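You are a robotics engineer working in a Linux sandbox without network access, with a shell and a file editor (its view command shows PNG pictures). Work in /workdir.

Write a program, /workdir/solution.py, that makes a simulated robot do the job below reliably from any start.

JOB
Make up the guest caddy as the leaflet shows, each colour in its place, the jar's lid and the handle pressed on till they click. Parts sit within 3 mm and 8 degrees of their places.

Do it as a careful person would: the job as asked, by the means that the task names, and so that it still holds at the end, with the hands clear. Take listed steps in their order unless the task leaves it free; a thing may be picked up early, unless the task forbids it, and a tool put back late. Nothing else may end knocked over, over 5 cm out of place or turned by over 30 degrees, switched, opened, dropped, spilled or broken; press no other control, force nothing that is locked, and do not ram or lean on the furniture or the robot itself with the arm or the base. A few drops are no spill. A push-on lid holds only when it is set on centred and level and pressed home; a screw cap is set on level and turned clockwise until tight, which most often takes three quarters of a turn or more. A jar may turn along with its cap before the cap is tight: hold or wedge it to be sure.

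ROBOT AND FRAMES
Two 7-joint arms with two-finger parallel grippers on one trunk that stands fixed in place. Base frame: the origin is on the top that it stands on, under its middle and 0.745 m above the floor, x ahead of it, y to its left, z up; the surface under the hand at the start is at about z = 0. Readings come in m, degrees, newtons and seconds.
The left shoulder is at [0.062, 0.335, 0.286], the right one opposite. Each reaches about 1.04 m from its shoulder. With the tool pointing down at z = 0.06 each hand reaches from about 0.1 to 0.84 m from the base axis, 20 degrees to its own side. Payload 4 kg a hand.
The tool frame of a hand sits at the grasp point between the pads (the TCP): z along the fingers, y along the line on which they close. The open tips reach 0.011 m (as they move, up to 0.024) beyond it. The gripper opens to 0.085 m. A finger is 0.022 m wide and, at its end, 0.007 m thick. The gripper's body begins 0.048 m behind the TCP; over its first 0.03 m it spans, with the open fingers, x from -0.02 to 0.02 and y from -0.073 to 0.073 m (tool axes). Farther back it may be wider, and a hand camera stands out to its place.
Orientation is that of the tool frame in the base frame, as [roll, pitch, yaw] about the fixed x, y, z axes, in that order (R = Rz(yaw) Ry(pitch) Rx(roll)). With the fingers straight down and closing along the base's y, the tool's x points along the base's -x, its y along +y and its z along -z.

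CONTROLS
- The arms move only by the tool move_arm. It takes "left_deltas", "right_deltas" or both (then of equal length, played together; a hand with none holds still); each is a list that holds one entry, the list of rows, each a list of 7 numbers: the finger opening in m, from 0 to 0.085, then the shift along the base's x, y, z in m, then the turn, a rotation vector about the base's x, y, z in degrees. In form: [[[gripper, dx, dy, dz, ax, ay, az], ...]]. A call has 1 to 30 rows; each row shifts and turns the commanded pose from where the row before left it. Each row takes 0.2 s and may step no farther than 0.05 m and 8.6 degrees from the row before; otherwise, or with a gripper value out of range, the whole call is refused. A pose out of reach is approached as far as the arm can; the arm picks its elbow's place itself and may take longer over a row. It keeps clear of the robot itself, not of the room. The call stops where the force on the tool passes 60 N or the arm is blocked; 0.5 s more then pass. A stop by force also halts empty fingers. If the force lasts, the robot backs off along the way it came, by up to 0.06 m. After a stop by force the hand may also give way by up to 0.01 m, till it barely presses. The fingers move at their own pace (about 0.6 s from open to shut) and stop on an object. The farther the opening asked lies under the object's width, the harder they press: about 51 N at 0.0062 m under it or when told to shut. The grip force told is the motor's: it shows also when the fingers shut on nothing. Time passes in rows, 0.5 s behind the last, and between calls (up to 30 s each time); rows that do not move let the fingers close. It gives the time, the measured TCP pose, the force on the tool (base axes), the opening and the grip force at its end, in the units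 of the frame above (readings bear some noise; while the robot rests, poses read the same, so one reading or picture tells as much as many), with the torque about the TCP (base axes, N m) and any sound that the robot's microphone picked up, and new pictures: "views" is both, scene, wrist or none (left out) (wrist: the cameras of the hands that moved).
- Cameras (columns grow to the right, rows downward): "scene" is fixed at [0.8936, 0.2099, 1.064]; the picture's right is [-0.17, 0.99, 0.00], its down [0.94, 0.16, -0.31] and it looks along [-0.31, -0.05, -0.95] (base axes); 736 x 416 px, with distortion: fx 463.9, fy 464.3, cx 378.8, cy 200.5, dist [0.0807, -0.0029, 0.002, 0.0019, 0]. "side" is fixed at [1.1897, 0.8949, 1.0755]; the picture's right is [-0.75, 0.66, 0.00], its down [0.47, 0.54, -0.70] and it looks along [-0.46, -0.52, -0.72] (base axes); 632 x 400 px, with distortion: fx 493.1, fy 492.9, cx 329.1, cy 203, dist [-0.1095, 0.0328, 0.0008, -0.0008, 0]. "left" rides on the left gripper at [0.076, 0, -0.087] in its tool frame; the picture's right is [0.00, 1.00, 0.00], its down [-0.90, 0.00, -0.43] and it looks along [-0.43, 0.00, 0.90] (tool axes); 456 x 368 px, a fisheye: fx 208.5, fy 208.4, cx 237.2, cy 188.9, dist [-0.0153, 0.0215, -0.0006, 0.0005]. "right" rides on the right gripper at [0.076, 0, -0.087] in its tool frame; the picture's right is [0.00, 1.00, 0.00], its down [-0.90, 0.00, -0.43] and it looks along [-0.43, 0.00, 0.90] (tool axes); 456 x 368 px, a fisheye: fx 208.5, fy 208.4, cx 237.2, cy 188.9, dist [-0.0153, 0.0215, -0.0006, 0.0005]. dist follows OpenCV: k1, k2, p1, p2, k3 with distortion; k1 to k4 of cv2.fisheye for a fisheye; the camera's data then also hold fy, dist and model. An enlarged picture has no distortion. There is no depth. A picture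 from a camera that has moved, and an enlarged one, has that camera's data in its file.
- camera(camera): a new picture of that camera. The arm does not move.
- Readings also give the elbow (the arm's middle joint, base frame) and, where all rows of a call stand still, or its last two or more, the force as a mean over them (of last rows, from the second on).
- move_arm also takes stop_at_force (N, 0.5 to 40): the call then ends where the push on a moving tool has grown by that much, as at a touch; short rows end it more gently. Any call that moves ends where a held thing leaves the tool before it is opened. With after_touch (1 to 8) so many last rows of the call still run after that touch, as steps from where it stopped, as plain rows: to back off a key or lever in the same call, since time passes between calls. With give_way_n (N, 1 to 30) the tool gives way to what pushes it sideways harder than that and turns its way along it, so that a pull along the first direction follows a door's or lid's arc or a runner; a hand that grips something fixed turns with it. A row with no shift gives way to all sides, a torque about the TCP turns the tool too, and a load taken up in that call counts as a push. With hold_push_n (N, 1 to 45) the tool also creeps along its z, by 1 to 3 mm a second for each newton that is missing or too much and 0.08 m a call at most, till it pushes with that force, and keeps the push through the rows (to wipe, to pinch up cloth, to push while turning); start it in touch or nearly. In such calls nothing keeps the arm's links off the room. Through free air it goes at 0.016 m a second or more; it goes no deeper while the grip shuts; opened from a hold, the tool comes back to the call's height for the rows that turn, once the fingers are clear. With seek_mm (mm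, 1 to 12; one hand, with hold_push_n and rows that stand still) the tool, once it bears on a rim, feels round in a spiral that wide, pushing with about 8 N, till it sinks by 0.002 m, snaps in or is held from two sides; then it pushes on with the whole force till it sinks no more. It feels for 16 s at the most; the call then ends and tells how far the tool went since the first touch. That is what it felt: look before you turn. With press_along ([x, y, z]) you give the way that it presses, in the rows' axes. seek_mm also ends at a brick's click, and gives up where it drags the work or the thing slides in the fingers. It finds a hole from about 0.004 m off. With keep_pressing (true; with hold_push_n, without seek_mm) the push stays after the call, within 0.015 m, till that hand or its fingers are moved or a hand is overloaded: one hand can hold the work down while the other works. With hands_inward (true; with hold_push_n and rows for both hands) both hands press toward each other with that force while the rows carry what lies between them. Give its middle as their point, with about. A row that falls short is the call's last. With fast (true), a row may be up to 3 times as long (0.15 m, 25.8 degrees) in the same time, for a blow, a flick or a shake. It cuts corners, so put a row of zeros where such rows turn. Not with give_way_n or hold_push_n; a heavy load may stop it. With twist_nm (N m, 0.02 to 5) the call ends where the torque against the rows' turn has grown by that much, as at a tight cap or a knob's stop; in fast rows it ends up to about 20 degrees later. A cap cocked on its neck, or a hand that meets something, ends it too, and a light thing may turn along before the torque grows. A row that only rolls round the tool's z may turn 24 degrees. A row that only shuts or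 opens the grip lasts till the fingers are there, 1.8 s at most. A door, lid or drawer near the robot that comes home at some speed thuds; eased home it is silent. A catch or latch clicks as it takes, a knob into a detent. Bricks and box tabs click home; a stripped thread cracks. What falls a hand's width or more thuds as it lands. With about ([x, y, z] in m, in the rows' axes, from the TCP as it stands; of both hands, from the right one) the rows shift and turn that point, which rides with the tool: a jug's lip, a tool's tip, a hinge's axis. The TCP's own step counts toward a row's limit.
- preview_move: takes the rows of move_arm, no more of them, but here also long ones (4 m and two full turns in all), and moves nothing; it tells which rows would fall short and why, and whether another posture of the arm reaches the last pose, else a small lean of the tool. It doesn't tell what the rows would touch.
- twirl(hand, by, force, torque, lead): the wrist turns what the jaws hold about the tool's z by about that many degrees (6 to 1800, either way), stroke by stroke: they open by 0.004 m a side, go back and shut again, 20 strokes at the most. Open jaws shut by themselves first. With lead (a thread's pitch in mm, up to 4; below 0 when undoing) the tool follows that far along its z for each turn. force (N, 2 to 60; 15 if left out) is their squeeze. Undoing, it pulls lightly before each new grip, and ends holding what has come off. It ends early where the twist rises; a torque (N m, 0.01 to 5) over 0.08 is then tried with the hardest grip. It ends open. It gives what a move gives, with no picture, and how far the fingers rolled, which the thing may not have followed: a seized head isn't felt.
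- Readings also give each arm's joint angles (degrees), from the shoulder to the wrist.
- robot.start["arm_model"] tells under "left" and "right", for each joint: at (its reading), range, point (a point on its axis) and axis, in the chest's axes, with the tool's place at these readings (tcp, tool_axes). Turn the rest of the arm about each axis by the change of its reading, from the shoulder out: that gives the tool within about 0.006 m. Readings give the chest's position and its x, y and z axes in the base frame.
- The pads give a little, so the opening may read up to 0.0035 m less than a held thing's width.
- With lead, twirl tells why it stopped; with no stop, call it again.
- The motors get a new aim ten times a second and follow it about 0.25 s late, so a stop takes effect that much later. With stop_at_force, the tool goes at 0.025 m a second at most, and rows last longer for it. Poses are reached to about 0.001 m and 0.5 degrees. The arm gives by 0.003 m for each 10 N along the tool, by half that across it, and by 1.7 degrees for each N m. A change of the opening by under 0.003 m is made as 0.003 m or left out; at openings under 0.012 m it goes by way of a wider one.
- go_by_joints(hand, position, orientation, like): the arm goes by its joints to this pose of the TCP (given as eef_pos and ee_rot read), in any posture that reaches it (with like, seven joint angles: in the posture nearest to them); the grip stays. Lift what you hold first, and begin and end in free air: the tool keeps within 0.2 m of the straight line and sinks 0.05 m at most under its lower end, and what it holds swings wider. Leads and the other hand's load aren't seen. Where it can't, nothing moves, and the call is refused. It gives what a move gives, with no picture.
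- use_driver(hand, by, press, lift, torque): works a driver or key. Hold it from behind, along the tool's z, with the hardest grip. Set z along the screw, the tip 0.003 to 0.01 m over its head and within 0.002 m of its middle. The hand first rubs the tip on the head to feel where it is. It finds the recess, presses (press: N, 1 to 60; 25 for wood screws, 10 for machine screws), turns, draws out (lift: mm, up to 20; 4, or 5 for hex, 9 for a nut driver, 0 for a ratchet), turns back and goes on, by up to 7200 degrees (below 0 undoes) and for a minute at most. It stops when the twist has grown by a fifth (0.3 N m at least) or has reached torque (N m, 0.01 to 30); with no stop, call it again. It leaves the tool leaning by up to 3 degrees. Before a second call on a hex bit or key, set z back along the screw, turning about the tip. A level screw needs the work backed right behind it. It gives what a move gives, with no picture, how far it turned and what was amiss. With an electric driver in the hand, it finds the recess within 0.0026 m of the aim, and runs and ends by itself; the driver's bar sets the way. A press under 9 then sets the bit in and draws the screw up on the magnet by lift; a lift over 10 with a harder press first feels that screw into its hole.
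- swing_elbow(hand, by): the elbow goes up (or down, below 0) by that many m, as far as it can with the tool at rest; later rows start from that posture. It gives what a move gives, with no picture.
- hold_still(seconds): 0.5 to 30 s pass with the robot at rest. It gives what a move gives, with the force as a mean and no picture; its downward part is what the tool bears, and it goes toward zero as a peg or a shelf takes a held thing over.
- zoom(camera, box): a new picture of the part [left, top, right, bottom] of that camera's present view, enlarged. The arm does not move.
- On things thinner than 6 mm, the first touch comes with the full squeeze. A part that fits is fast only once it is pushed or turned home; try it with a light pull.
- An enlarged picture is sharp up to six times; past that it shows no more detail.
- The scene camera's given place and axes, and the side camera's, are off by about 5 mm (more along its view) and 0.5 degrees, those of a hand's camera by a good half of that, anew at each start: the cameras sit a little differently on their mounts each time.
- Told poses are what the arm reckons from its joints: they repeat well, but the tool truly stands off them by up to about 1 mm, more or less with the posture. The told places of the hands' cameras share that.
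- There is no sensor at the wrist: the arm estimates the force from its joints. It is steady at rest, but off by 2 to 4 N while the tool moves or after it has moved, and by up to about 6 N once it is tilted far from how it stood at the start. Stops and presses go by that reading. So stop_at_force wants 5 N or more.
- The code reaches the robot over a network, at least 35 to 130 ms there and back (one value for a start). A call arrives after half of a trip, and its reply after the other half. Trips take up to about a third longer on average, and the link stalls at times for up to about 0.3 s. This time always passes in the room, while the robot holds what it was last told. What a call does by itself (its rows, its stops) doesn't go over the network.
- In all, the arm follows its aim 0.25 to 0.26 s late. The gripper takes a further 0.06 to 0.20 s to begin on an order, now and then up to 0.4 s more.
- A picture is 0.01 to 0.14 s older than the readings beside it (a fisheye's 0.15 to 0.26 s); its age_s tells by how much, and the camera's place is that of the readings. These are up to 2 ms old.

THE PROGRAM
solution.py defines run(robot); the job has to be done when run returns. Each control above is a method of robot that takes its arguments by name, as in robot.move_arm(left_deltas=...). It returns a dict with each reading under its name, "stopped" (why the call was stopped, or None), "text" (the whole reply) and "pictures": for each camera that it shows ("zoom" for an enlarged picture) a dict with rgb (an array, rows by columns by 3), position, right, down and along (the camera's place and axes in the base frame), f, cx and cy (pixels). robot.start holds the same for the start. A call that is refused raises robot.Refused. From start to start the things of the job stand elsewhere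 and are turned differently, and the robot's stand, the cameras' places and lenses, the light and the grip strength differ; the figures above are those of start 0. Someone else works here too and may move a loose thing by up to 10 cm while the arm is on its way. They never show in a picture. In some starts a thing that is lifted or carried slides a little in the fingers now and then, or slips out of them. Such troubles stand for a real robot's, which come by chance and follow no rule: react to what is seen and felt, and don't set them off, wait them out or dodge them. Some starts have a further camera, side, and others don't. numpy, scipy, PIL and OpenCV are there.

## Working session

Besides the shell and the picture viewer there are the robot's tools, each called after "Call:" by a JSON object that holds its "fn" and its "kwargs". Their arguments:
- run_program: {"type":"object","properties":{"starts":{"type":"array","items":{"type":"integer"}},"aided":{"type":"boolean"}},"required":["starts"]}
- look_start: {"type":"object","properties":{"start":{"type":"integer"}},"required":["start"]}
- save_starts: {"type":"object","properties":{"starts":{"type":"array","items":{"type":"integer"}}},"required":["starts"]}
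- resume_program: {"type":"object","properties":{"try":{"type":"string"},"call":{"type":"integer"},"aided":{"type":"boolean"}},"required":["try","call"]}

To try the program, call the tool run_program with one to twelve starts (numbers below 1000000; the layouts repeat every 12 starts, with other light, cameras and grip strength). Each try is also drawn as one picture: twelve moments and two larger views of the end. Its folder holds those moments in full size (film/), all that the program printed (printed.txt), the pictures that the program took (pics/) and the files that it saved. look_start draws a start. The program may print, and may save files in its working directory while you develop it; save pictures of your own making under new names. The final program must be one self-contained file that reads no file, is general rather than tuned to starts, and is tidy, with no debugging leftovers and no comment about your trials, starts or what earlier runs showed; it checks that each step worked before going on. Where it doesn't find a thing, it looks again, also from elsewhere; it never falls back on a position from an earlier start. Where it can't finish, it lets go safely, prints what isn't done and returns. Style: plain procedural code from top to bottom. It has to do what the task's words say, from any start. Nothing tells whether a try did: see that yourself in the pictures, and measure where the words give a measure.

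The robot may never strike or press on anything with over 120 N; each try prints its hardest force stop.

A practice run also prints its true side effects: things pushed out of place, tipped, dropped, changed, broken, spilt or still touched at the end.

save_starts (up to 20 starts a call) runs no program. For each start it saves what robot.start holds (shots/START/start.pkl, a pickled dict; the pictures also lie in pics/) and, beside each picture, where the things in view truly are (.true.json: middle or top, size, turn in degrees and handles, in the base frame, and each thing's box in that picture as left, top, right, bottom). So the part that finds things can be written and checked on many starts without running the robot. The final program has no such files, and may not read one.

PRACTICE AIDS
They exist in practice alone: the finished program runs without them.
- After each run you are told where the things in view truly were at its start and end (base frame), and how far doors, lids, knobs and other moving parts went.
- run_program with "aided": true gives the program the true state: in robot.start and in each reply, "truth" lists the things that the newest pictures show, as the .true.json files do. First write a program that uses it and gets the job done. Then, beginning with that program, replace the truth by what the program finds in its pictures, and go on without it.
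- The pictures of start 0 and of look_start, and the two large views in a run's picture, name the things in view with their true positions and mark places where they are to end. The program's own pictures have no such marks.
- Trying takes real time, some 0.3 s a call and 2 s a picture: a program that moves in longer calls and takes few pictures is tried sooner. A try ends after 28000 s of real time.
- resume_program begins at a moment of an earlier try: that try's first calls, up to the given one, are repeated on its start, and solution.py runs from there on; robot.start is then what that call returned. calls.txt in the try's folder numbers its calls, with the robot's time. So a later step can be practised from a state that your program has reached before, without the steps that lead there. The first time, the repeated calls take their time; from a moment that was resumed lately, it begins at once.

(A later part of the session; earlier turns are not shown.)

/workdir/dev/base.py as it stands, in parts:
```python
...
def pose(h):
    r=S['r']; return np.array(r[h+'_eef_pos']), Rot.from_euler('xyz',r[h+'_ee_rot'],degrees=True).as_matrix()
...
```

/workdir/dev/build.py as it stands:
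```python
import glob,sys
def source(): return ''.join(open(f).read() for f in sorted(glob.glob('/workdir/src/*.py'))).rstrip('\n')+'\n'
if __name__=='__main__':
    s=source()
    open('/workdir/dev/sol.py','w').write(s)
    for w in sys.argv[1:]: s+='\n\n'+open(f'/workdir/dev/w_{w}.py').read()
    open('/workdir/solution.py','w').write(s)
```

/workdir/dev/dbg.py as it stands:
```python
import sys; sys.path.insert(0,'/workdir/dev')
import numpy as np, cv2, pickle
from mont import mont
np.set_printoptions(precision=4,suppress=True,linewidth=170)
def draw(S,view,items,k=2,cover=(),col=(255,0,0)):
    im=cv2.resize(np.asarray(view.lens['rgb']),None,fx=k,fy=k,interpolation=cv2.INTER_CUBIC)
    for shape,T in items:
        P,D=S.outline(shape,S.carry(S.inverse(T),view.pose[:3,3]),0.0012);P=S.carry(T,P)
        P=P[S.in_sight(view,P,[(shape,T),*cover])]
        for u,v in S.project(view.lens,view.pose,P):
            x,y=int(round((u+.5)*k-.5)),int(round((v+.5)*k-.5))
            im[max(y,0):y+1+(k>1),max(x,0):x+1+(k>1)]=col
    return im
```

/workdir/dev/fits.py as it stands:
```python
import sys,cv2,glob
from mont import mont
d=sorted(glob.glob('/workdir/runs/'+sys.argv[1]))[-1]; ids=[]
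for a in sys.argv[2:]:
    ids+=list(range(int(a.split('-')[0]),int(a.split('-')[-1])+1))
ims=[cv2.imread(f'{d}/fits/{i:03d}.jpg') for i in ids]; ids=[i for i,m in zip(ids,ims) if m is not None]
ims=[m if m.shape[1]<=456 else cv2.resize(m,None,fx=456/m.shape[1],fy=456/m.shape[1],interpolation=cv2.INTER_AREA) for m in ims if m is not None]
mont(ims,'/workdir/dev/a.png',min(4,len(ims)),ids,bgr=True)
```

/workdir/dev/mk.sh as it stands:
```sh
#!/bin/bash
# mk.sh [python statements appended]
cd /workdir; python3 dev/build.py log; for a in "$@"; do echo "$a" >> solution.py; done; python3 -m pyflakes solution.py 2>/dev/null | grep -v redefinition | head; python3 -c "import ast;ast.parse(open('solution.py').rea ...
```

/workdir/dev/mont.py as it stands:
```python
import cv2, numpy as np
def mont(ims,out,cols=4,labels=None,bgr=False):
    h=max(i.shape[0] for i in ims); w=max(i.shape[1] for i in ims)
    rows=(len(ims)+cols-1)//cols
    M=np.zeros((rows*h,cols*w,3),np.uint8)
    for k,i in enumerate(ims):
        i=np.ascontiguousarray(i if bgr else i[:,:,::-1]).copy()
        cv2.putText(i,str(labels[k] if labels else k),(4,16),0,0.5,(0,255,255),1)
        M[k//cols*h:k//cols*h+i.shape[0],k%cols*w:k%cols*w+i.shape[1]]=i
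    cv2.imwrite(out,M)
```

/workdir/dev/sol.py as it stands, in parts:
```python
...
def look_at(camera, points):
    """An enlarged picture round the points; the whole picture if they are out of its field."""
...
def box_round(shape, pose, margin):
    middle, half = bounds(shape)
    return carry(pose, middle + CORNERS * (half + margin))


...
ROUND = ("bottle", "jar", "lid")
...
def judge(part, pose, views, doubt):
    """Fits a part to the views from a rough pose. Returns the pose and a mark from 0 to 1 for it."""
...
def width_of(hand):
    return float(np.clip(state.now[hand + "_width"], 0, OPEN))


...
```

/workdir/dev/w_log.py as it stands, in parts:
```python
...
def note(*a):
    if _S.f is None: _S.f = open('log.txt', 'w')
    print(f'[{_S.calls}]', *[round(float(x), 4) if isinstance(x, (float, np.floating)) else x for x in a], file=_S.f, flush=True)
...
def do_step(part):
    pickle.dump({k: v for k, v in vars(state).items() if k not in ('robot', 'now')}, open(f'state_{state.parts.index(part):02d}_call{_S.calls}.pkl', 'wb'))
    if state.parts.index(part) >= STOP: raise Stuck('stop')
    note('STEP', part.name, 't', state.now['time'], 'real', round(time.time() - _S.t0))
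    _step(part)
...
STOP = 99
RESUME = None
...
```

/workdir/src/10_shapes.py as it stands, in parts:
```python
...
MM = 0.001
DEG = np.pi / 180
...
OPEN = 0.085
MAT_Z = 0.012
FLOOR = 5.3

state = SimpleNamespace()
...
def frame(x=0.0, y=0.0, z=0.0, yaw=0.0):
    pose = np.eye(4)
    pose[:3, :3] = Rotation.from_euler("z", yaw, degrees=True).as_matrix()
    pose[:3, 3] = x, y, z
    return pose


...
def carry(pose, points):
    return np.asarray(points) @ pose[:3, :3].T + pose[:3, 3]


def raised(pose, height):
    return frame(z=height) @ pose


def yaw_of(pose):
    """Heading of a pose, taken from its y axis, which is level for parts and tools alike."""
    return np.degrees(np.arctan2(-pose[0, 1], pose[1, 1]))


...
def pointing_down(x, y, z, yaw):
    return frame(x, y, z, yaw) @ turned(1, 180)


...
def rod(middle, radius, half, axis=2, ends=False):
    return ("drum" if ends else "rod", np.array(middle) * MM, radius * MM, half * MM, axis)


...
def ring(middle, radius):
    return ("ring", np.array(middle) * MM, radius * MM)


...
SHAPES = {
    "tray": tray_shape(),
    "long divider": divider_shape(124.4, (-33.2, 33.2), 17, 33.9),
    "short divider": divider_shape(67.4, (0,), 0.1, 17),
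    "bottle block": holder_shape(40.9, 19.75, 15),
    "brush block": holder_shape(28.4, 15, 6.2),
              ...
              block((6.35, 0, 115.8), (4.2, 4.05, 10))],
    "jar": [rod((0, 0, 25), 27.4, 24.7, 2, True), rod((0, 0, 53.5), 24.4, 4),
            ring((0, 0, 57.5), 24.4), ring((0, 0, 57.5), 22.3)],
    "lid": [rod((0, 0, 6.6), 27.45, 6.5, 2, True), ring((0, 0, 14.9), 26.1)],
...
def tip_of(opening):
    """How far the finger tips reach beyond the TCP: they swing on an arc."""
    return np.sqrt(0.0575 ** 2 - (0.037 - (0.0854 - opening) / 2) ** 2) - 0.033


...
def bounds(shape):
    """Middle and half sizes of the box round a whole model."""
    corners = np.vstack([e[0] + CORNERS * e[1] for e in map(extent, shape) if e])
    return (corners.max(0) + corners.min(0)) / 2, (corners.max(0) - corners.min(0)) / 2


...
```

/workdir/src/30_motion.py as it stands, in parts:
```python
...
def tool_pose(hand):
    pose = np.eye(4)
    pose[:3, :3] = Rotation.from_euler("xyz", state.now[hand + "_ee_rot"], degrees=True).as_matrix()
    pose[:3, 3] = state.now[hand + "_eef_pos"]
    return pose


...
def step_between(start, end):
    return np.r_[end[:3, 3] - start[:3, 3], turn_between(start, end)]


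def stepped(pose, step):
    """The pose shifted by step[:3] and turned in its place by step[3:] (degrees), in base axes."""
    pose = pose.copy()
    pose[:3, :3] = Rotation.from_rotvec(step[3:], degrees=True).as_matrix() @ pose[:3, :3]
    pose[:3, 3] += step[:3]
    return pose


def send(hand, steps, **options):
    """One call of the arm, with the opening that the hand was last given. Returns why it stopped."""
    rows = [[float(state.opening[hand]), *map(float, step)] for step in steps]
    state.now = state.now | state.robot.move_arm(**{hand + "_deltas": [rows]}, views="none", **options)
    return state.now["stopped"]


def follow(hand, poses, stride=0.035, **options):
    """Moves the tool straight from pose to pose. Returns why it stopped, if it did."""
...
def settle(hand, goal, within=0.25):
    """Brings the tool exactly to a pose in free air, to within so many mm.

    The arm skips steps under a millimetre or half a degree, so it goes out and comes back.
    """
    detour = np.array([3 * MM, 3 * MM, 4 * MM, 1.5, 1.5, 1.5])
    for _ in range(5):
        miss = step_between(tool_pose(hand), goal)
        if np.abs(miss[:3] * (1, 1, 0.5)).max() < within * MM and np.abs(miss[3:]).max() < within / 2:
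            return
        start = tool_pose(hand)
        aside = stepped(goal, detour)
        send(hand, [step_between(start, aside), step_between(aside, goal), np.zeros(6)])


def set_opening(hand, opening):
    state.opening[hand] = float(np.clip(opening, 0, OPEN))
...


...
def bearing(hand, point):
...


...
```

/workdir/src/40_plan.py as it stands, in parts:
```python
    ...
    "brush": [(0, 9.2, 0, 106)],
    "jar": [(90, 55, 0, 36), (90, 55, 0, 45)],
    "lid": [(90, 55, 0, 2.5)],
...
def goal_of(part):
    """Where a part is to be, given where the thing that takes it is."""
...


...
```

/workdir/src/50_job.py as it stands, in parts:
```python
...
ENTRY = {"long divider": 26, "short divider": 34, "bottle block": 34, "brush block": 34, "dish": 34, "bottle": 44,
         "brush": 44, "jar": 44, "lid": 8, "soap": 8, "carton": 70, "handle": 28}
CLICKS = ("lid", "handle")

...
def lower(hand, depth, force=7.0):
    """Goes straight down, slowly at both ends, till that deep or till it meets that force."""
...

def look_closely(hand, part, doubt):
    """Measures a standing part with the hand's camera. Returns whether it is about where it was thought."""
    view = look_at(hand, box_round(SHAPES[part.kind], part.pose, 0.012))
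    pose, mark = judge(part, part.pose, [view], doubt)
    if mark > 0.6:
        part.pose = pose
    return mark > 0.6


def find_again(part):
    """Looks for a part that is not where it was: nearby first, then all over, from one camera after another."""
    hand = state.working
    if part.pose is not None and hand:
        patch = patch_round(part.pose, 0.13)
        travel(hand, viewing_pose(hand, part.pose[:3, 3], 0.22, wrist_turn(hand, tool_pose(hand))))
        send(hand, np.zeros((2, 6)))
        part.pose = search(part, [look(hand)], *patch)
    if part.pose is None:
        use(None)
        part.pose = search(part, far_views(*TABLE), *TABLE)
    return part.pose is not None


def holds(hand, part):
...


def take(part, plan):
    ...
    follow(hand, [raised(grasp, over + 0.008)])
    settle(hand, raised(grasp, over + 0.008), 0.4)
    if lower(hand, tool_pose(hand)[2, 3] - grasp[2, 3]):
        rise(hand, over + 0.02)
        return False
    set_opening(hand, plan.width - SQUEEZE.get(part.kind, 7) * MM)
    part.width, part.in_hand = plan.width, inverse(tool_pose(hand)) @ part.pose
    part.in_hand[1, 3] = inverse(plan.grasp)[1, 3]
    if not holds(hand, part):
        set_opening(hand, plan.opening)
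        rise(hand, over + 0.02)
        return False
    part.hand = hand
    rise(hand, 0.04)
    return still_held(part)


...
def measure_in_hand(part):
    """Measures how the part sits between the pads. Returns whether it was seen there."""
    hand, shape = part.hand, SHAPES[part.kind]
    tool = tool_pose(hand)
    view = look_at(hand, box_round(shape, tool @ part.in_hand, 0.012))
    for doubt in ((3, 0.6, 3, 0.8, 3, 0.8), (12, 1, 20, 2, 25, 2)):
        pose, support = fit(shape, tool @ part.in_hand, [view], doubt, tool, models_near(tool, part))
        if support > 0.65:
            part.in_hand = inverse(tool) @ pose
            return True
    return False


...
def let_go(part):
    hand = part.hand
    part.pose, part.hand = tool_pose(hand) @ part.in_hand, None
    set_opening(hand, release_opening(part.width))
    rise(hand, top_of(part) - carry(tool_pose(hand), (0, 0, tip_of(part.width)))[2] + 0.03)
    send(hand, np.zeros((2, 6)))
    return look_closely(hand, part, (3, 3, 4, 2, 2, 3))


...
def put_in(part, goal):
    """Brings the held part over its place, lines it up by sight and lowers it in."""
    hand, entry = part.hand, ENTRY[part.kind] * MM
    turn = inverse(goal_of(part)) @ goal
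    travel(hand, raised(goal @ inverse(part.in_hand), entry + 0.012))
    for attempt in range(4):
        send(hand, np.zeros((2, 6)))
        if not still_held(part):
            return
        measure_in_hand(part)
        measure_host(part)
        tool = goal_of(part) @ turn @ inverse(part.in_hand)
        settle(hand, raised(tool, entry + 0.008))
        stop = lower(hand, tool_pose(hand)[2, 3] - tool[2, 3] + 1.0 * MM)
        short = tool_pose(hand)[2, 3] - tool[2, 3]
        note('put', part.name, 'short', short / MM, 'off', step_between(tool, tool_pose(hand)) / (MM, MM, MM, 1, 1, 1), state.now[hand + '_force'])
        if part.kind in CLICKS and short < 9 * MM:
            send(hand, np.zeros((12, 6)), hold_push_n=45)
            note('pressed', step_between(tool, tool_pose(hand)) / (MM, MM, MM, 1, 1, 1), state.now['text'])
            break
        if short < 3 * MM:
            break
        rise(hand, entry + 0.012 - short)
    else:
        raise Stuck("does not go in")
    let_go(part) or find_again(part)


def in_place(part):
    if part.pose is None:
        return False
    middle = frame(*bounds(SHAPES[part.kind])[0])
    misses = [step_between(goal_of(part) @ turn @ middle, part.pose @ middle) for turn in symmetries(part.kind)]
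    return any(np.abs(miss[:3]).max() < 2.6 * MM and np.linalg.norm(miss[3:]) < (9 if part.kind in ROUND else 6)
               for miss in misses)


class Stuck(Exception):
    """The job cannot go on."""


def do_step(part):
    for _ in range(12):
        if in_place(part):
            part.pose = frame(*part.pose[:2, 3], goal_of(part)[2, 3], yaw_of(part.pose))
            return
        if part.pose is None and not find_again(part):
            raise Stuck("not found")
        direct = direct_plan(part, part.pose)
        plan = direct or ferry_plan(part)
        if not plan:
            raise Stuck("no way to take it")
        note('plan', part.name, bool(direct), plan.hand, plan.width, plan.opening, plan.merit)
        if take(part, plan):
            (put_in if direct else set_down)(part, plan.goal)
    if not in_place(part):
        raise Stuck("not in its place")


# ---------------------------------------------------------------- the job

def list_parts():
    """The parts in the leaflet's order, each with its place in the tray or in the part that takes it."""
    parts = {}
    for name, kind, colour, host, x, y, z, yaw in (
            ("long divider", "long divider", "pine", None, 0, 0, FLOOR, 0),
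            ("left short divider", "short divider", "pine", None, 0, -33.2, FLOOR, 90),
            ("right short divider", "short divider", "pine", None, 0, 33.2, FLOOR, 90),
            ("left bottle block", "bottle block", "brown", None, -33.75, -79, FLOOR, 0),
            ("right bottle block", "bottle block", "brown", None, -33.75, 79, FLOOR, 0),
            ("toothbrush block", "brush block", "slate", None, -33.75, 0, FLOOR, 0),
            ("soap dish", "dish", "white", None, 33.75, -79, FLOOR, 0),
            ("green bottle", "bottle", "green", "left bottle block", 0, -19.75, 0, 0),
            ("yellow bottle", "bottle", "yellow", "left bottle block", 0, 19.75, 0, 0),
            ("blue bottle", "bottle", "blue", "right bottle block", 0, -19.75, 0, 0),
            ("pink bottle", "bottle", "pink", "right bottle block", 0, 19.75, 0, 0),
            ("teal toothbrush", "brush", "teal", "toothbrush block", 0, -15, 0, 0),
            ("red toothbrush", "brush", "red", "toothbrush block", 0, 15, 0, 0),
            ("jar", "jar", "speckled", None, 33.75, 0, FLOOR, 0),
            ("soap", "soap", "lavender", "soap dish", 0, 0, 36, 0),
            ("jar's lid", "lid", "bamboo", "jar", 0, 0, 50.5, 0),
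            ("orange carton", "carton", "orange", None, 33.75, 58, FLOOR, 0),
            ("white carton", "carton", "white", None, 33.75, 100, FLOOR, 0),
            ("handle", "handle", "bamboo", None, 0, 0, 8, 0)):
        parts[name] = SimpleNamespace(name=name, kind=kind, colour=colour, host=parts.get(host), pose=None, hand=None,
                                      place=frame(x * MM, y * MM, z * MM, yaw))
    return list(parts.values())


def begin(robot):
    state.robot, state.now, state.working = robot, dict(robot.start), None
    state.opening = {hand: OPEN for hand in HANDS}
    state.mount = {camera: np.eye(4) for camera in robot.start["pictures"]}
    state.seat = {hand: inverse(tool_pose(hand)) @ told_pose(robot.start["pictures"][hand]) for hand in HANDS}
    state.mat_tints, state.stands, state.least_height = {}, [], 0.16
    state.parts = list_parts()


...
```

```bash
cd /workdir && cat > dev/ed.py <<'E'
def sub(f,a,b,n=1):
    f='/workdir/'+f; s=open(f).read(); assert a in s,(f,a); open(f,'w').write(s.replace(a,b) if n==0 else s.replace(a,b,n))
E
cd dev && python3 - <<'E'
from ed import sub
sub('src/10_shapes.py','''"jar": [rod((0, 0, 25), 27.4, 24.7, 2, True), rod((0, 0, 53.5), 24.4, 4),
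            ring((0, 0, 57.5), 24.4), ring((0, 0, 57.5), 22.3)]''','''"jar": [rod((0, 0, 25.4), 27.85, 25.1, 2, True), rod((0, 0, 54.4), 24.8, 4.05),
            ring((0, 0, 58.45), 24.8), ring((0, 0, 58.45), 22.7)]''')
sub('src/10_shapes.py','FLOOR = 5.3','FLOOR = 5.5')
sub('src/40_plan.py','"jar": [(90, 55, 0, 36), (90, 55, 0, 45)]','"jar": [(90, 56, 0, 36), (90, 56, 0, 45)]')
sub('src/50_job.py','(3, 0.6, 3, 0.8, 3, 0.8), (12, 1, 20, 2, 25, 2)','(3, 1.5, 3, 1.8, 3, 1), (12, 1.5, 20, 2, 25, 2)')
sub('src/50_job.py','''            part.pose = frame(*part.pose[:2, 3], goal_of(part)[2, 3], yaw_of(part.pose))
''','''            goal = goal_of(part)
            askew = 0 if part.kind in ROUND else (yaw_of(part.pose) - yaw_of(goal) + 90) % 180 - 90
            part.pose = frame(*part.pose[:2, 3], goal[2, 3], yaw_of(goal) + askew)
''')
sub('src/50_job.py',"tool[2, 3] + 1.0 * MM","tool[2, 3] + 1.8 * MM")
sub('src/50_job.py',"0, 0, 50.5, 0","0, 0, 51, 0")
sub('src/50_job.py',"    if not holds(hand, part):\n        set_opening","    note('grip', width_of(hand) / MM, state.now[hand + '_finger_force'])\n    if not holds(hand, part):\n        set_opening")
sub('src/50_job.py',"for _ in range(12):","for _ in range(TRIES):")
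sub('src/50_job.py',"CLICKS =","TRIES = 12\nCLICKS =")
sub('dev/w_log.py',"    if state.parts.index(part) >= STOP","    if RESUME and state.parts.index(part) < int(RESUME.split('state_')[1][:2]): return\n    if state.parts.index(part) >= STOP")
sub('dev/w_log.py',"def do_step(part):\n    pickle","def do_step(part):\n    if not RESUME or state.parts.index(part) >= int(RESUME.split('state_')[1][:2]): pickle")
E
cd ..; ls runs/011_start0/*.pkl; sed -n '180,184p;398,400p' runs/011_start0/calls.txt; dev/mk.sh "RESUME='/workdir/runs/011_start0/state_13_call399.pkl'" "TRIES=2"
```

```text
runs/011_start0/first.pkl
runs/011_start0/state_00_call182.pkl
runs/011_start0/state_01_call182.pkl
runs/011_start0/state_02_call182.pkl
runs/011_start0/state_03_call182.pkl
runs/011_start0/state_04_call182.pkl
runs/011_start0/state_05_call182.pkl
runs/011_start0/state_06_call182.pkl
runs/011_start0/state_07_call231.pkl
runs/011_start0/state_08_call253.pkl
runs/011_start0/state_09_call281.pkl
runs/011_start0/state_10_call324.pkl
runs/011_start0/state_11_call350.pkl
runs/011_start0/state_12_call374.pkl
runs/011_start0/state_13_call399.pkl
180 347.9 s move_arm
181 349.0 s move_arm
182 349.1 s zoom
183 355.8 s move_arm
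184 359.1 s move_arm
398 753.5 s move_arm
399 753.7 s zoom
400 758.2 s move_arm
```

Call:
{"fn": "resume_program", "kwargs": {"try": "011_start0", "call": 399}}

```text
start 0: the program ran to its end; ended at 882 s after 73 calls; force stops 0; side effects: none; picture: runs/012_start0/film.png
truly, at the start (base frame, m): long divider middle [0.668, 0.21, 0.029], turned 90.0 degrees; short divider middle [0.605, -0.045, 0.029], turned 90.0 degrees; short divider middle [0.605, 0.465, 0.029], turned 90.0 degrees; bottle block middle [0.437, 0.005, 0.034], turned 90.0 degrees; bottle block middle [0.437, 0.415, 0.034], turned 90.0 degrees; toothbrush block middle [0.437, -0.095, 0.034], turned 90.0 degrees; soap dish middle [0.667, -0.11, 0.034], turned 174.0 degrees; lavender soap middle [0.665, -0.03, 0.023], turned 90.0 degrees; travel shampoo bottle middle [0.562, -0.194, 0.054], turned 146.0 degrees; travel conditioner bottle middle [0.688, 0.553, 0.054], turned 137.0 degrees; travel body wash bottle middle [0.644, -0.179, 0.054], turned -74.0 degrees; travel lotion bottle middle [0.492, -0.188, 0.054], turned -65.0 degrees; travel toothbrush middle [0.428, 0.554, 0.076], turned 90.0 degrees; travel toothbrush middle [0.478, 0.602, 0.076], turned 90.0 degrees; bath cap carton middle [0.437, 0.502, 0.047], turned 90.0 degrees; nail kit carton middle [0.522, 0.406, 0.047], turned 90.0 degrees
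truly, at the end (base frame, m): long divider middle [0.545, 0.21, 0.035], turned 90.0 degrees; short divider middle [0.545, 0.177, 0.035], turned -180.0 degrees; short divider middle [0.545, 0.243, 0.035], turned 0.0 degrees; bottle block middle [0.513, 0.132, 0.04], turned 89.0 degrees; bottle block middle [0.513, 0.289, 0.04], turned -90.0 degrees; toothbrush block middle [0.51, 0.21, 0.04], turned 90.0 degrees; soap dish middle [0.58, 0.132, 0.04], turned 90.0 degrees; lavender soap middle [0.581, 0.131, 0.067], turned 90.0 degrees; travel shampoo bottle middle [0.512, 0.112, 0.06], turned 176.0 degrees; travel conditioner bottle middle [0.513, 0.152, 0.06], turned 62.0 degrees; travel body wash bottle middle [0.513, 0.309, 0.06], turned -14.0 degrees; travel lotion bottle middle [0.513, 0.27, 0.06], turned -80.0 degrees; travel toothbrush middle [0.513, 0.195, 0.082], turned 90.0 degrees; travel toothbrush middle [0.513, 0.225, 0.082], turned 88.0 degrees; bath cap carton middle [0.437, 0.502, 0.047], turned 90.0 degrees; nail kit carton middle [0.522, 0.406, 0.047], turned 90.0 degrees
Not done: not in its place
```

```bash
cd /workdir && cut -c1-1200 runs/012_start0/log.txt
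```

```text
[399] STEP jar t 753.7 real 477
[399] plan jar True left 0.056 0.069 14.8302
[402]    fit 1 take jar 0.96 [-0.56 -2.77 -0.38  0.1   0.03 -0.  ]
[410] grip 54.4 29.9
[414]    fit 2 measure_in_hand jar 0.86 [-0.52  0.31 -0.51  0.01  0.07 -0.  ]
[415]    fit 3 measure_host tray 0.94 [ 0.02 -0.54 -0.06 -0.    0.01  0.07]
[421] put jar short -0.0124 off [ 0.41  0.01 -0.01 -0.11 -0.3  -0.06] [-1.4, 0.9, 2.1]
[425]    fit 4 let_go jar 0.92 [ 0.23  0.28 -0.38  0.09  0.18 -0.  ]
[425] PLACE jar True [  0.98   0.17  -0.4    0.02  -0.12 -30.06]
[425] STEP soap t 794.7 real 521
[425] plan soap False right 0.04 0.053 14.199
[431]    fit 5 take soap 0.93 [-1.53  1.24 -1.22  0.29  0.02  0.23]
[434] grip 40.0 19.3
[437]    fit 6 measure_in_hand soap 0.99 [-0.01 -0.17 -0.    0.12  0.1  -0.01]
[443]    fit 7 let_go soap 0.96 [ 0.06  0.22 -0.36  0.46  0.02 -0.13]
[443] plan soap True left 0.062 0.075 14.2788
[449]    fit 8 take soap 1.0 [-0.08 -0.82  0.03 -0.01 -0.07 -0.1 ]
[457] grip 62.1 17.8
[461]    fit 9 measure_in_hand soap 0.92 [ 0.15  0.16 -0.12 -0.12  0.21  0.03]
[462]    fit 10 measure_host dish 0.89 [ 0.44 -0.46 -0.92 -0.    0.02  0.12]
[467]   ! move_arm ['stopped in row 8 (left hand): touch']
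[467] put soap short 2.0265 off [ 0.98 -0.23  2.03  0.12 -0.04  0.07] [-1.5, 0.0, 0.4]
[471]    fit 11 let_go soap 0.96 [ 1.33  0.58  3.63  0.04  0.29 -0.05]
[471] PLACE soap False [2.33 0.39 5.66 0.16 0.25 0.02]
[472] END real 616
```

```bash
cd /workdir/dev && python3 fits.py 012_start0 8-11
```

```text
(no output)
```

View /workdir/dev/a.png

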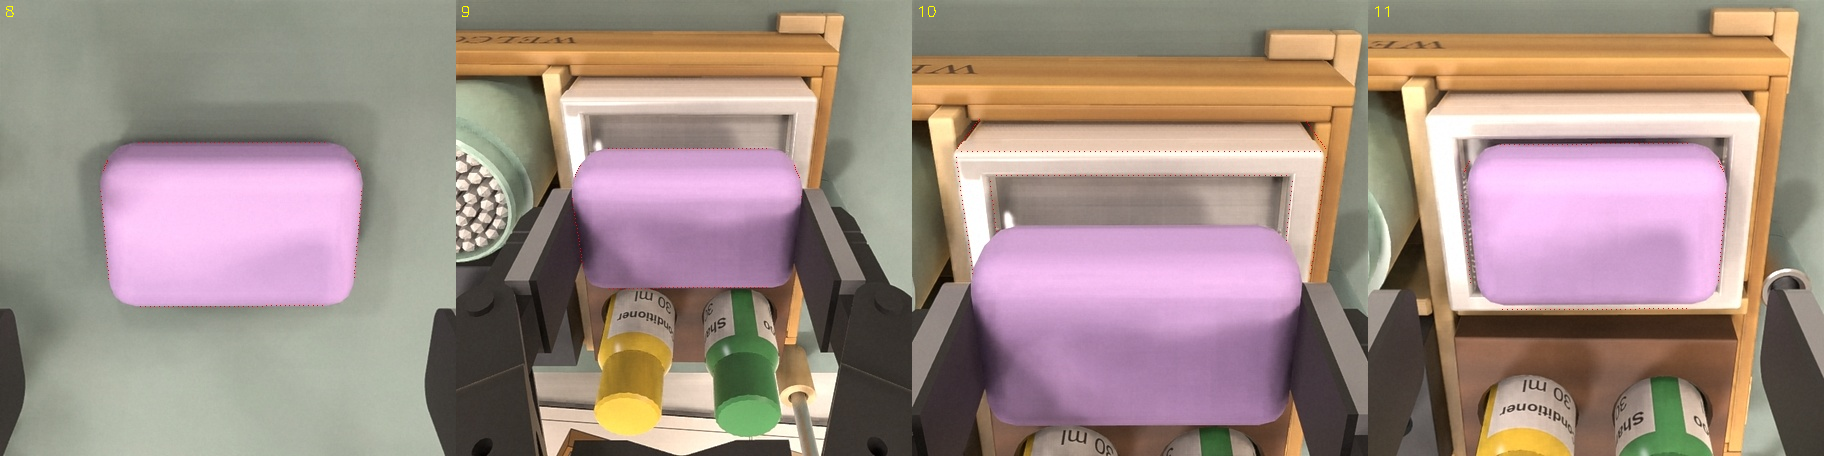

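```bash
cd /workdir/dev && python3 - <<'E'
from ed import sub
sub('src/50_job.py','''def look_closely(hand, part, doubt):
    """Measures a standing part with the hand's camera. Returns whether it is about where it was thought."""
    view = look_at(hand, box_round(SHAPES[part.kind], part.pose, 0.012))
    pose, mark = judge(part, part.pose, [view], doubt)
    if mark > 0.6:''','''def look_closely(hand, part, *doubts):
    """Measures a standing part with the hand's camera. Returns whether it is about where it was thought."""
    view = look_at(hand, box_round(SHAPES[part.kind], part.pose, 0.012))
    for doubt in doubts:
        pose, mark = judge(part, part.pose, [view], doubt)
        if mark > 0.75:
            break
    if mark > 0.6:''')
sub('src/50_job.py',"look_closely(hand, part, (3, 3, 4, 2, 2, 3))","look_closely(hand, part, (1.2, 1.2, 1.2, 1, 1, 1), (3, 3, 4, 2, 2, 3))")
sub('src/50_job.py','"soap dish", 0, 0, 36, 0','"soap dish", 0, 0, 38, 0')
sub('src/50_job.py','"soap": 8,','"soap": 6,')
sub('src/50_job.py','''        if in_place(part):
            goal = goal_of(part)
            askew = 0 if part.kind in ROUND else (yaw_of(part.pose) - yaw_of(goal) + 90) % 180 - 90
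            part.pose = frame(*part.pose[:2, 3], goal[2, 3], yaw_of(goal) + askew)
            return
        if part.pose is None''','''        if part.pose is None''')
sub('src/50_job.py','''    if not in_place(part):
        raise Stuck("not in its place")''','''        if in_place(part):
            goal = goal_of(part)
            askew = 0 if part.kind in ROUND else (yaw_of(part.pose) - yaw_of(goal) + 90) % 180 - 90
            part.pose = frame(*part.pose[:2, 3], goal[2, 3], yaw_of(goal) + askew)
            return
    raise Stuck("not in its place")''')
E
cd ..; ls runs/012_start0/*.pkl;  dev/mk.sh "RESUME='/workdir/runs/012_start0/state_14_call425.pkl'" "TRIES=2"
```

```text
runs/012_start0/first.pkl
runs/012_start0/state_13_call399.pkl
runs/012_start0/state_14_call425.pkl
```

Call:
{"fn": "resume_program", "kwargs": {"try": "012_start0", "call": 425}}

```text
start 0: the program ran to its end; ended at 965 s after 105 calls; force stops 0; side effects: none; picture: runs/013_start0/film.png
truly, at the start (base frame, m): long divider middle [0.668, 0.21, 0.029], turned 90.0 degrees; short divider middle [0.605, -0.045, 0.029], turned 90.0 degrees; short divider middle [0.605, 0.465, 0.029], turned 90.0 degrees; bottle block middle [0.437, 0.005, 0.034], turned 90.0 degrees; bottle block middle [0.437, 0.415, 0.034], turned 90.0 degrees; toothbrush block middle [0.437, -0.095, 0.034], turned 90.0 degrees; soap dish middle [0.667, -0.11, 0.034], turned 174.0 degrees; lavender soap middle [0.665, -0.03, 0.023], turned 90.0 degrees; travel shampoo bottle middle [0.562, -0.194, 0.054], turned 146.0 degrees; travel conditioner bottle middle [0.688, 0.553, 0.054], turned 137.0 degrees; travel body wash bottle middle [0.644, -0.179, 0.054], turned -74.0 degrees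; travel lotion bottle middle [0.492, -0.188, 0.054], turned -65.0 degrees; travel toothbrush middle [0.428, 0.554, 0.076], turned 90.0 degrees; travel toothbrush middle [0.478, 0.602, 0.076], turned 90.0 degrees; bath cap carton middle [0.437, 0.502, 0.047], turned 90.0 degrees; nail kit carton middle [0.522, 0.406, 0.047], turned 90.0 degrees
truly, at the end (base frame, m): long divider middle [0.545, 0.21, 0.035], turned 90.0 degrees; short divider middle [0.545, 0.177, 0.035], turned -180.0 degrees; short divider middle [0.545, 0.244, 0.035], turned 0.0 degrees; bottle block middle [0.513, 0.132, 0.04], turned 90.0 degrees; bottle block middle [0.513, 0.289, 0.04], turned -90.0 degrees; toothbrush block middle [0.51, 0.21, 0.04], turned 90.0 degrees; soap dish middle [0.577, 0.13, 0.04], turned 90.0 degrees; lavender soap middle [0.578, 0.129, 0.067], turned 90.0 degrees; travel shampoo bottle middle [0.512, 0.112, 0.06], turned 176.0 degrees; travel conditioner bottle middle [0.513, 0.151, 0.06], turned 62.0 degrees; travel body wash bottle middle [0.513, 0.309, 0.06], turned -14.0 degrees; travel lotion bottle middle [0.513, 0.27, 0.06], turned -80.0 degrees; travel toothbrush middle [0.514, 0.195, 0.082], turned 90.0 degrees; travel toothbrush middle [0.513, 0.225, 0.082], turned 88.0 degrees; bath cap carton middle [0.437, 0.502, 0.047], turned 90.0 degrees; nail kit carton middle [0.522, 0.406, 0.047], turned 90.0 degrees
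Not done: not in its place
```

```bash
cd /workdir && cut -c1-1200 runs/013_start0/log.txt
```

```text
[425] STEP soap t 794.9 real 52
[425] plan soap False right 0.04 0.053 14.199
[431]    fit 1 take soap 0.92 [-1.78  1.32 -1.21  0.29  0.03  0.24]
[437] grip 40.0 18.5
[440]    fit 2 measure_in_hand soap 0.99 [-0.29 -0.24  0.46  0.12  0.35  0.05]
[446]    fit 3 let_go soap 1.0 [-0.11  0.32 -0.22  0.08 -0.02 -0.24]
[446] plan soap True left 0.04 0.053 15.2468
[452]    fit 4 take soap 0.98 [ 0.33 -0.93  0.08 -0.05 -0.01 -0.23]
[459] grip 40.0 18.7
[463]    fit 5 measure_in_hand soap 0.99 [ 0.22 -0.44 -0.59  0.09 -0.26  0.03]
[464]    fit 6 measure_host dish 0.82 [ 0.   -0.32 -0.89  0.03 -0.01  0.25]
[470] put soap short 0.2082 off [ 1.   -0.57  0.21  0.01 -0.26 -0.16] [-0.9, 0.7, 3.1]
[474]    fit 7 let_go soap 0.81 [-0.07  0.44  0.32  0.09 -0.01  0.01]
[474] PLACE soap True [ 1.08 -0.13  0.53  0.1  -0.27 -0.15]
[474] STEP jar's lid t 881.3 real 155
[474] plan jar's lid True left 0.055 0.068 15.2094
[477]    fit 8 take lid 1.0 [-1.59 -1.01 -0.14 -0.01  0.01 -0.  ]
[483] grip 54.7 44.2
[487]    fit 9 measure_in_hand lid 0.96 [ 0.33  0.33 -0.42 -0.03 -0.14  0.  ]
[488]    fit 10 measure_host jar 0.86 [-0.2  -0.14  0.04  0.03 -0.01  0.  ]
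[494] put jar's lid short 2.0339 off [ 1.34 -0.69  2.03  0.   -0.16 -0.06] [0.4, 0.2, 4.8]
[495]   ! move_arm ['heard: snap']
[495] pressed [ 4.24 -1.49 -3.77 -0.2  -0.93 -0.06] time: 915.4
left_eef_pos: [0.5838, 0.2088, 0.088]
left_ee_rot: [-179.9, -0.9, -15.1]
left_force: [-12.3, 3.1, 44.4]
left_mean force: [-10.04, 2.49, 36.6]
left_torque: [-0.05, 0.44, 0.05]
left_width: 0.0547
left_finger_force: 44.7
left_joint angles: [9.6, 43.4, -5.6, 85.4, 5.0, 50.6, -1.7]
left_elbow: [0.3449, 0.287, 0.5918]
right_eef_pos: [0.3802, -0.6, 0.3587]
right_ee_rot: [-179.9, -0.2, 50.2]
right_force: [1.5, -1.0, -0.9]
right_mean force: [1.59, -1.0, -0.88]
right_torque: [0.26, 0.2, 0.14]
right_width: 0.0451
right_finger_force: 0.0
right_joint angles: [-84.2, 44.6, -97.6, 78.3, 45.5, 103.6, 47.3]
right_elbow: [0.077, -0.6209, 0.59]
left joints allow a turn about the tool's z of: [220.0, -220.0]
chest position: [-0.0001, 0.0, 0.2856]
chest axes: [[1.0, 0.0, 0.0009], [0.0, 1.0, 0.0003], [-0.0009, -0.0003, 1.0]]
heard: snap
[499]    fit 11 let_go lid 0.36 [-0.38 -0.06  0.26 -0.07 -0.04  0.  ]
[499]    fit 12 let_go lid 0.95 [-1.24  0.23  4.48  0.22  0.79 -0.  ]
[499] PLACE jar's lid False [  3.36  -1.35   0.73   0.05  -0.13 -30.06]
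[499] plan jar's lid True left 0.055 0.068 15.8168
[502]    fit 13 take lid 0.93 [ 0.09  0.62  0.27  0.04  0.12 -0.  ]
[510] grip 54.7 49.3
[514]    fit 14 measure_in_hand lid 0.96 [ 0.14  0.22  0.14 -0.06 -0.24 -0.  ]
[515]    fit 15 measure_host jar 0.46 [-0.66  0.13 -0.11  0.01  0.01  0.  ]
[517] put jar's lid short 0.6596 off [ 0.21 -0.53  0.66  0.03  0.11  0.04] [0.4, -1.2, 3.1]
[518] pressed [  4.81  -0.93 -18.64  -0.98  -0.97  -0.17] time: 947.8
left_eef_pos: [0.5848, 0.2092, 0.0748]
left_ee_rot: [179.2, -1.4, -14.9]
left_force: [-10.9, 5.4, 43.3]
left_mean force: [-6.66, 2.54, 31.36]
left_torque: [-0.62, 0.38, -0.05]
left_width: 0.0544
left_finger_force: 48.6
left_joint angles: [9.2, 44.4, -5.3, 86.3, 3.9, 48.2, -0.7]
left_elbow: [0.351, 0.2881, 0.587]
right_eef_pos: [0.3802, -0.6, 0.3587]
right_ee_rot: [-179.9, -0.2, 50.2]
right_force: [1.3, -0.8, -0.8]
right_mean force: [1.36, -0.88, -0.74]
right_torque: [0.28, 0.18, 0.15]
right_width: 0.0451
right_finger_force: 0.0
right_joint angles: [-84.2, 44.6, -97.5, 78.3, 45.5, 103.6, 47.3]
right_elbow: [0.077, -0.6209, 0.59]
left joints allow a turn about the tool's z of: [220.0, -220.0]
chest position: [-0.0001, 0.0, 0.2856]
chest axes: [[1.0, 0.0, 0.0009], [0.0, 1.0, 0.0003], [-0.0009, -0.0003, 1.0]]
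[522]    fit 16 let_go lid 0.4 [ 0.39 -0.64 -0.03  0.04  0.03 -0.  ]
[522]    fit 17 let_go lid 0.48 [ 2.78 -2.26 -3.12  0.01  0.48 -0.  ]
[530] END real 313
```

```bash
cd /workdir/dev && python3 - <<'E'
from ed import sub
sub('src/30_motion.py','''    state.now = state.now | state.robot.move_arm(**{hand + "_deltas": [rows]}, views="none", **options)
''','''    reply = state.robot.move_arm(**{hand + "_deltas": [rows]}, views="none", **options)
    state.now = state.now | reply
    state.clicks += sum(reply["text"].partition("heard:")[2].count(sound) for sound in ("snap", "click"))
''')
sub('src/30_motion.py','''        start = tool_pose(hand)
        aside = stepped(goal, detour)
        send(hand, [step_between(start, aside), step_between(aside, goal), np.zeros(6)])''','''        path = [tool_pose(hand), stepped(goal, detour), raised(goal, detour[2]), raised(goal, detour[2] / 2), goal, goal]
        send(hand, [step_between(a, b) for a, b in zip(path, path[1:])])''')
sub('src/30_motion.py',"np.array([3 * MM, 3 * MM, 4 * MM, 1.5","np.array([3 * MM, 3 * MM, 5 * MM, 1.5")
sub('src/50_job.py','''        if part.kind in CLICKS and short < 9 * MM:
            send(hand, np.zeros((12, 6)), hold_push_n=45)
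            note('pressed', step_between(tool, tool_pose(hand)) / (MM, MM, MM, 1, 1, 1), state.now['text'])
            break
        if short < 3 * MM:
''','''        if short < (9 if part.kind in CLICKS else 3) * MM:
''')
sub('src/50_job.py','''        raise Stuck("does not go in")
    let_go(part) or find_again(part)
''','''        raise Stuck("does not go in")
    let_go(part) or find_again(part)
    if part.kind in CLICKS:
        note('before', step_between(goal_of(part), part.pose) / (MM, MM, MM, 1, 1, 1))
        press_home(part)


def press_home(part):
    """Presses on the part's middle with shut fingers, harder and harder, till it clicks.

    The arm yields outward as it pushes, so each step takes that back.
    """
    hand, clicks = state.working, state.clicks
    viewing = tool_pose(hand)
    set_opening(hand, 0)
    top = carry(part.pose, (0, 0, sum(bounds(SHAPES[part.kind]))[2]))
    tool = pointing_down(*top[:2], top[2] + tip_of(0), yaw_of(viewing))
    follow(hand, [raised(tool, 0.008)])
    settle(hand, raised(tool, 0.008), 0.5)
    idle = np.array(state.now[hand + "_force"])
    lower(hand, 0.012, 5)
    outward = np.array([np.cos(bearing(hand, top) * DEG), np.sin(bearing(hand, top) * DEG)])
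    for _ in range(14):
        force = state.now[hand + "_force"] - idle
        note('press', force, step_between(tool, tool_pose(hand)) / (MM, MM, MM, 1, 1, 1), state.clicks - clicks)
        if state.clicks > clicks or force[2] > 47:
            break
        back = top[:2] - tool_pose(hand)[:2, 3] + 0.15 * MM * force[:2] - 0.8 * MM * outward
        if send(hand, [np.r_[np.clip(back, -2.5 * MM, 2.5 * MM), -2.2 * MM, 0, 0, 0], np.zeros(6)]):
            break
    send(hand, np.tile(np.r_[outward * 0.035 * force[2] * MM, 0.1 * force[2] * MM + 2 * MM, 0, 0, 0], (3, 1)))
    state.opening[hand] = OPEN
    follow(hand, [raised(tool, 0.03), raised(tool, 0.035)])
    send(hand, np.zeros((2, 6)))
    look_closely(hand, part, (3, 3, 4, 2, 2, 1))
''')
sub('src/50_job.py',"state.robot, state.now, state.working = robot, dict(robot.start), None","state.robot, state.now, state.working, state.clicks = robot, dict(robot.start), None, 0")
sub('src/50_job.py','"jar", 0, 0, 51, 0','"jar", 0, 0, 51.3, 0')
sub('src/50_job.py','''    state.opening[hand] = OPEN
    follow(hand, [raised(tool, 0.03), raised(tool, 0.035)])
    send(hand, np.zeros((2, 6)))''','''    follow(hand, [raised(tool, 0.025)])
    set_opening(hand, OPEN)''')
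E
cd ..; ls runs/013_start0/*.pkl;  dev/mk.sh "RESUME='/workdir/runs/013_start0/state_15_call474.pkl'" "TRIES=1"
```

```text
runs/013_start0/first.pkl
runs/013_start0/state_14_call425.pkl
runs/013_start0/state_15_call474.pkl
```

Call:
{"fn": "resume_program", "kwargs": {"try": "013_start0", "call": 474}}

```text
start 0: the program ran to its end; ended at 1094 s after 128 calls; force stops 0; side effects: none; picture: runs/014_start0/film.png
truly, at the start (base frame, m): long divider middle [0.668, 0.21, 0.029], turned 90.0 degrees; short divider middle [0.605, -0.045, 0.029], turned 90.0 degrees; short divider middle [0.605, 0.465, 0.029], turned 90.0 degrees; bottle block middle [0.437, 0.005, 0.034], turned 90.0 degrees; bottle block middle [0.437, 0.415, 0.034], turned 90.0 degrees; toothbrush block middle [0.437, -0.095, 0.034], turned 90.0 degrees; soap dish middle [0.667, -0.11, 0.034], turned 174.0 degrees; lavender soap middle [0.665, -0.03, 0.023], turned 90.0 degrees; travel shampoo bottle middle [0.562, -0.194, 0.054], turned 146.0 degrees; travel conditioner bottle middle [0.688, 0.553, 0.054], turned 137.0 degrees; travel body wash bottle middle [0.644, -0.179, 0.054], turned -74.0 degrees; travel lotion bottle middle [0.492, -0.188, 0.054], turned -65.0 degrees; travel toothbrush middle [0.428, 0.554, 0.076], turned 90.0 degrees; travel toothbrush middle [0.478, 0.602, 0.076], turned 90.0 degrees; bath cap carton middle [0.437, 0.502, 0.047], turned 90.0 degrees; nail kit carton middle [0.522, 0.406, 0.047], turned 90.0 degrees
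truly, at the end (base frame, m): long divider middle [0.545, 0.211, 0.035], turned 90.0 degrees; short divider middle [0.545, 0.177, 0.035], turned -180.0 degrees; short divider middle [0.545, 0.243, 0.035], turned 0.0 degrees; bottle block middle [0.513, 0.132, 0.04], turned 89.0 degrees; bottle block middle [0.513, 0.29, 0.04], turned -90.0 degrees; toothbrush block middle [0.51, 0.21, 0.04], turned 90.0 degrees; soap dish middle [0.58, 0.132, 0.04], turned 90.0 degrees; lavender soap middle [0.58, 0.131, 0.067], turned 90.0 degrees; travel shampoo bottle middle [0.512, 0.112, 0.06], turned 176.0 degrees; travel conditioner bottle middle [0.513, 0.152, 0.06], turned 62.0 degrees; travel body wash bottle middle [0.513, 0.309, 0.06], turned -14.0 degrees; travel lotion bottle middle [0.513, 0.27, 0.06], turned -80.0 degrees; travel toothbrush middle [0.513, 0.195, 0.082], turned 90.0 degrees; travel toothbrush middle [0.513, 0.225, 0.082], turned 88.0 degrees; bath cap carton middle [0.579, 0.269, 0.053], turned -90.0 degrees; nail kit carton middle [0.579, 0.31, 0.053], turned -90.0 degrees
```

```bash
cd /workdir && cut -c1-300 runs/014_start0/log.txt
```

```text
[474] STEP jar's lid t 881.5 real 100
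[474] plan jar's lid True left 0.055 0.068 15.2094
[477]    fit 1 take lid 1.0 [-1.78 -0.87  0.05 -0.03 -0.05  0.  ]
[482] grip 54.7 44.7
[486]    fit 2 measure_in_hand lid 0.96 [ 0.53  0.37 -0.03  0.03 -0.65 -0.  ]
[487]    fit 3 measure_host jar 0.92 [-0.37 -0.31  0.02  0.01  0.    0.  ]
[493] put jar's lid short 1.6555 off [ 0.19  0.03  1.66  0.02 -0.21 -0.06] [-1.6, 1.4, 5.0]
[497]    fit 4 let_go lid 0.86 [ 0.1   0.22  0.29 -0.01  0.07 -0.  ]
[497] before [  0.37   0.26   1.94   0.05  -0.13 -30.06]
[503]   ! move_arm ['stopped in row 5 (left hand): touch']
[503] press [0.2 1.5 1.6] [-0.07 -0.19  0.66 -0.04  0.22 -0.2 ] 0
[504] press [1.1 1.2 4.1] [-0.27  0.01  0.56 -0.1   0.03 -0.2 ] 0
[505] press [0.5 1.5 7.1] [-0.27  0.31  0.46 -0.12 -0.07 -0.2 ] 0
[506] press [-0.2  1.5 10.4] [ 0.03  0.31  0.36 -0.12 -0.07 -0.2 ] 0
[507]   ! move_arm ['heard: snap']
[507] press [-1.   1.1 12.2] [-0.47 -0.09 -0.44 -0.12 -0.07 -0.2 ] 1
[511]    fit 5 press_home lid 0.86 [-1.26  0.94 -1.25  0.08 -0.06  0.  ]
[511] PLACE jar's lid True [ -0.88   1.2    0.69   0.14  -0.18 -30.06]
[511] STEP orange carton t 934.5 real 194
[511] plan orange carton True left 0.055 0.068 15.7253
[514]    fit 6 take carton 1.0 [-0.01 -2.17 -0.77 -0.2   0.1   0.42]
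[522] grip 54.4 4.8
[527]    fit 7 measure_in_hand carton 1.0 [-0.36 -0.59  0.69 -0.01  0.66  0.16]
[528]    fit 8 measure_host tray 0.97 [ 0.28  0.06 -0.4   0.01 -0.01 -0.02]
[534] put orange carton short -1.0258 off [ 0.59  0.15 -1.03  0.08 -0.09  0.22] [-0.7, -0.2, 0.3]
[538]    fit 9 let_go carton 0.92 [ 0.12  0.19  0.24  0.15  0.08 -0.01]
[538] PLACE orange carton True [   0.81    0.44   -0.78    0.      0.37 -179.79]
[538] STEP white carton t 985.3 real 251
[538] plan white carton True left 0.055 0.068 15.7036
[542]    fit 10 take carton 0.99 [-0.74 -1.25 -0.73 -0.23  0.09  0.16]
[545] grip 54.4 5.1
[550]    fit 11 measure_in_hand carton 1.0 [-0.24 -0.49  0.32 -0.03  0.55  0.1 ]
[551]    fit 12 measure_host tray 0.97 [-0.25 -0.54 -0.25  0.   -0.01 -0.04]
[557] put white carton short -1.2469 off [ 0.71  0.18 -1.25 -0.07 -0.35  0.07] [1.6, 0.6, 3.7]
[561]    fit 13 let_go carton 1.0 [-0.21 -0.17  0.33  0.35  0.08 -0.37]
[561] PLACE white carton True [  0.93  -0.08  -0.91  -0.42  -0.43 179.7 ]
[561] STEP handle t 1029.1 real 304
[561] plan handle True left 0.018 0.031 13.5323
[564]    fit 14 take handle 0.86 [-0.62 -1.07 -0.51  0.05 -0.03 -0.4 ]
[571] grip 17.9 50.6
[575]    fit 15 measure_in_hand handle 0.86 [ 0.43  0.01  0.73 -0.01  0.36 -0.12]
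[576]    fit 16 measure_host tray 0.95 [ 0.31  0.46 -0.15  0.   -0.   -0.05]
[582]   ! move_arm ['stopped in row 17 (left hand): touch']
[582] put handle short 1.6544 off [-0.09 -0.67  1.65 -0.07 -0.01  0.12] [1.6, -1.3, 0.0]
[586]    fit 17 let_go handle 0.9 [-0.01 -0.05 -0.06  0.09 -0.01 -0.06]
[586] before [-0.06 -0.89  1.59  0.02 -0.02  0.06]
[589] press [-1.8  0.3  3.8] [ 0.22 -0.13 -0.98 -0.2   0.    0.  ] 0
[590] press [-1.  -0.2  6.2] [ 0.12 -0.03 -1.08 -0.3  -0.2   0.  ] 0
[591] press [-0.6  0.1  9.3] [-0.08 -0.03 -1.18 -0.3  -0.4   0.  ] 0
[592] press [-1.4  0.4 12.6] [-0.08 -0.03 -1.18 -0.3  -0.5   0.  ] 0
[593] press [-0.9 -0.2 15.4] [-0.28  0.07 -1.28 -0.3  -0.7   0.  ] 0
[594] press [-0.4  0.1 19.8] [-0.18 -0.13 -1.48 -0.3  -0.9   0.  ] 0
[595] press [-1.   0.4 23.2] [-0.18 -0.13 -1.48 -0.3  -1.    0.  ] 0
[596]   ! move_arm ['heard: snap']
[596] press [ 0.6 -1.7 24.7] [-0.38 -0.23 -2.38 -0.3  -1.2   0.  ] 1
[600]    fit 18 press_home handle 0.87 [-0.18 -0.19 -0.67 -0.13 -0.03 -0.03]
[600] PLACE handle True [-0.24 -1.08  0.93 -0.11 -0.05  0.03]
[602] END real 407
```

View /workdir/runs/014_start0/film/11_1094s.png

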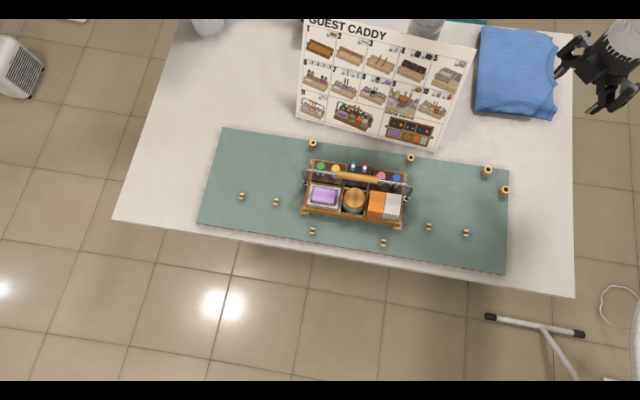

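```bash
cd /workdir && ls runs/014_start0/film runs/014_start0/pics | tail -40; cd dev; python3 fits.py 014_start0 4 5 6 9 13 15 17 18; cp ../src -r /workdir/dev/src_bak1
```

```text
runs/014_start0/pics:
528_zoom.json
528_zoom.png
532_zoom.json
532_zoom.png
541_zoom.json
541_zoom.png
542_zoom.json
542_zoom.png
552_zoom.json
552_zoom.png
567_zoom.json
567_zoom.png
570_zoom.json
570_zoom.png
583_zoom.json
583_zoom.png
584_zoom.json
584_zoom.png
595_zoom.json
595_zoom.png
599_zoom.json
599_zoom.png
607_zoom.json
607_zoom.png
608_zoom.json
608_zoom.png
618_zoom.json
618_zoom.png
621_zoom.json
621_zoom.png
633_zoom.json
633_zoom.png
634_zoom.json
634_zoom.png
644_zoom.json
644_zoom.png
658_zoom.json
658_zoom.png
```

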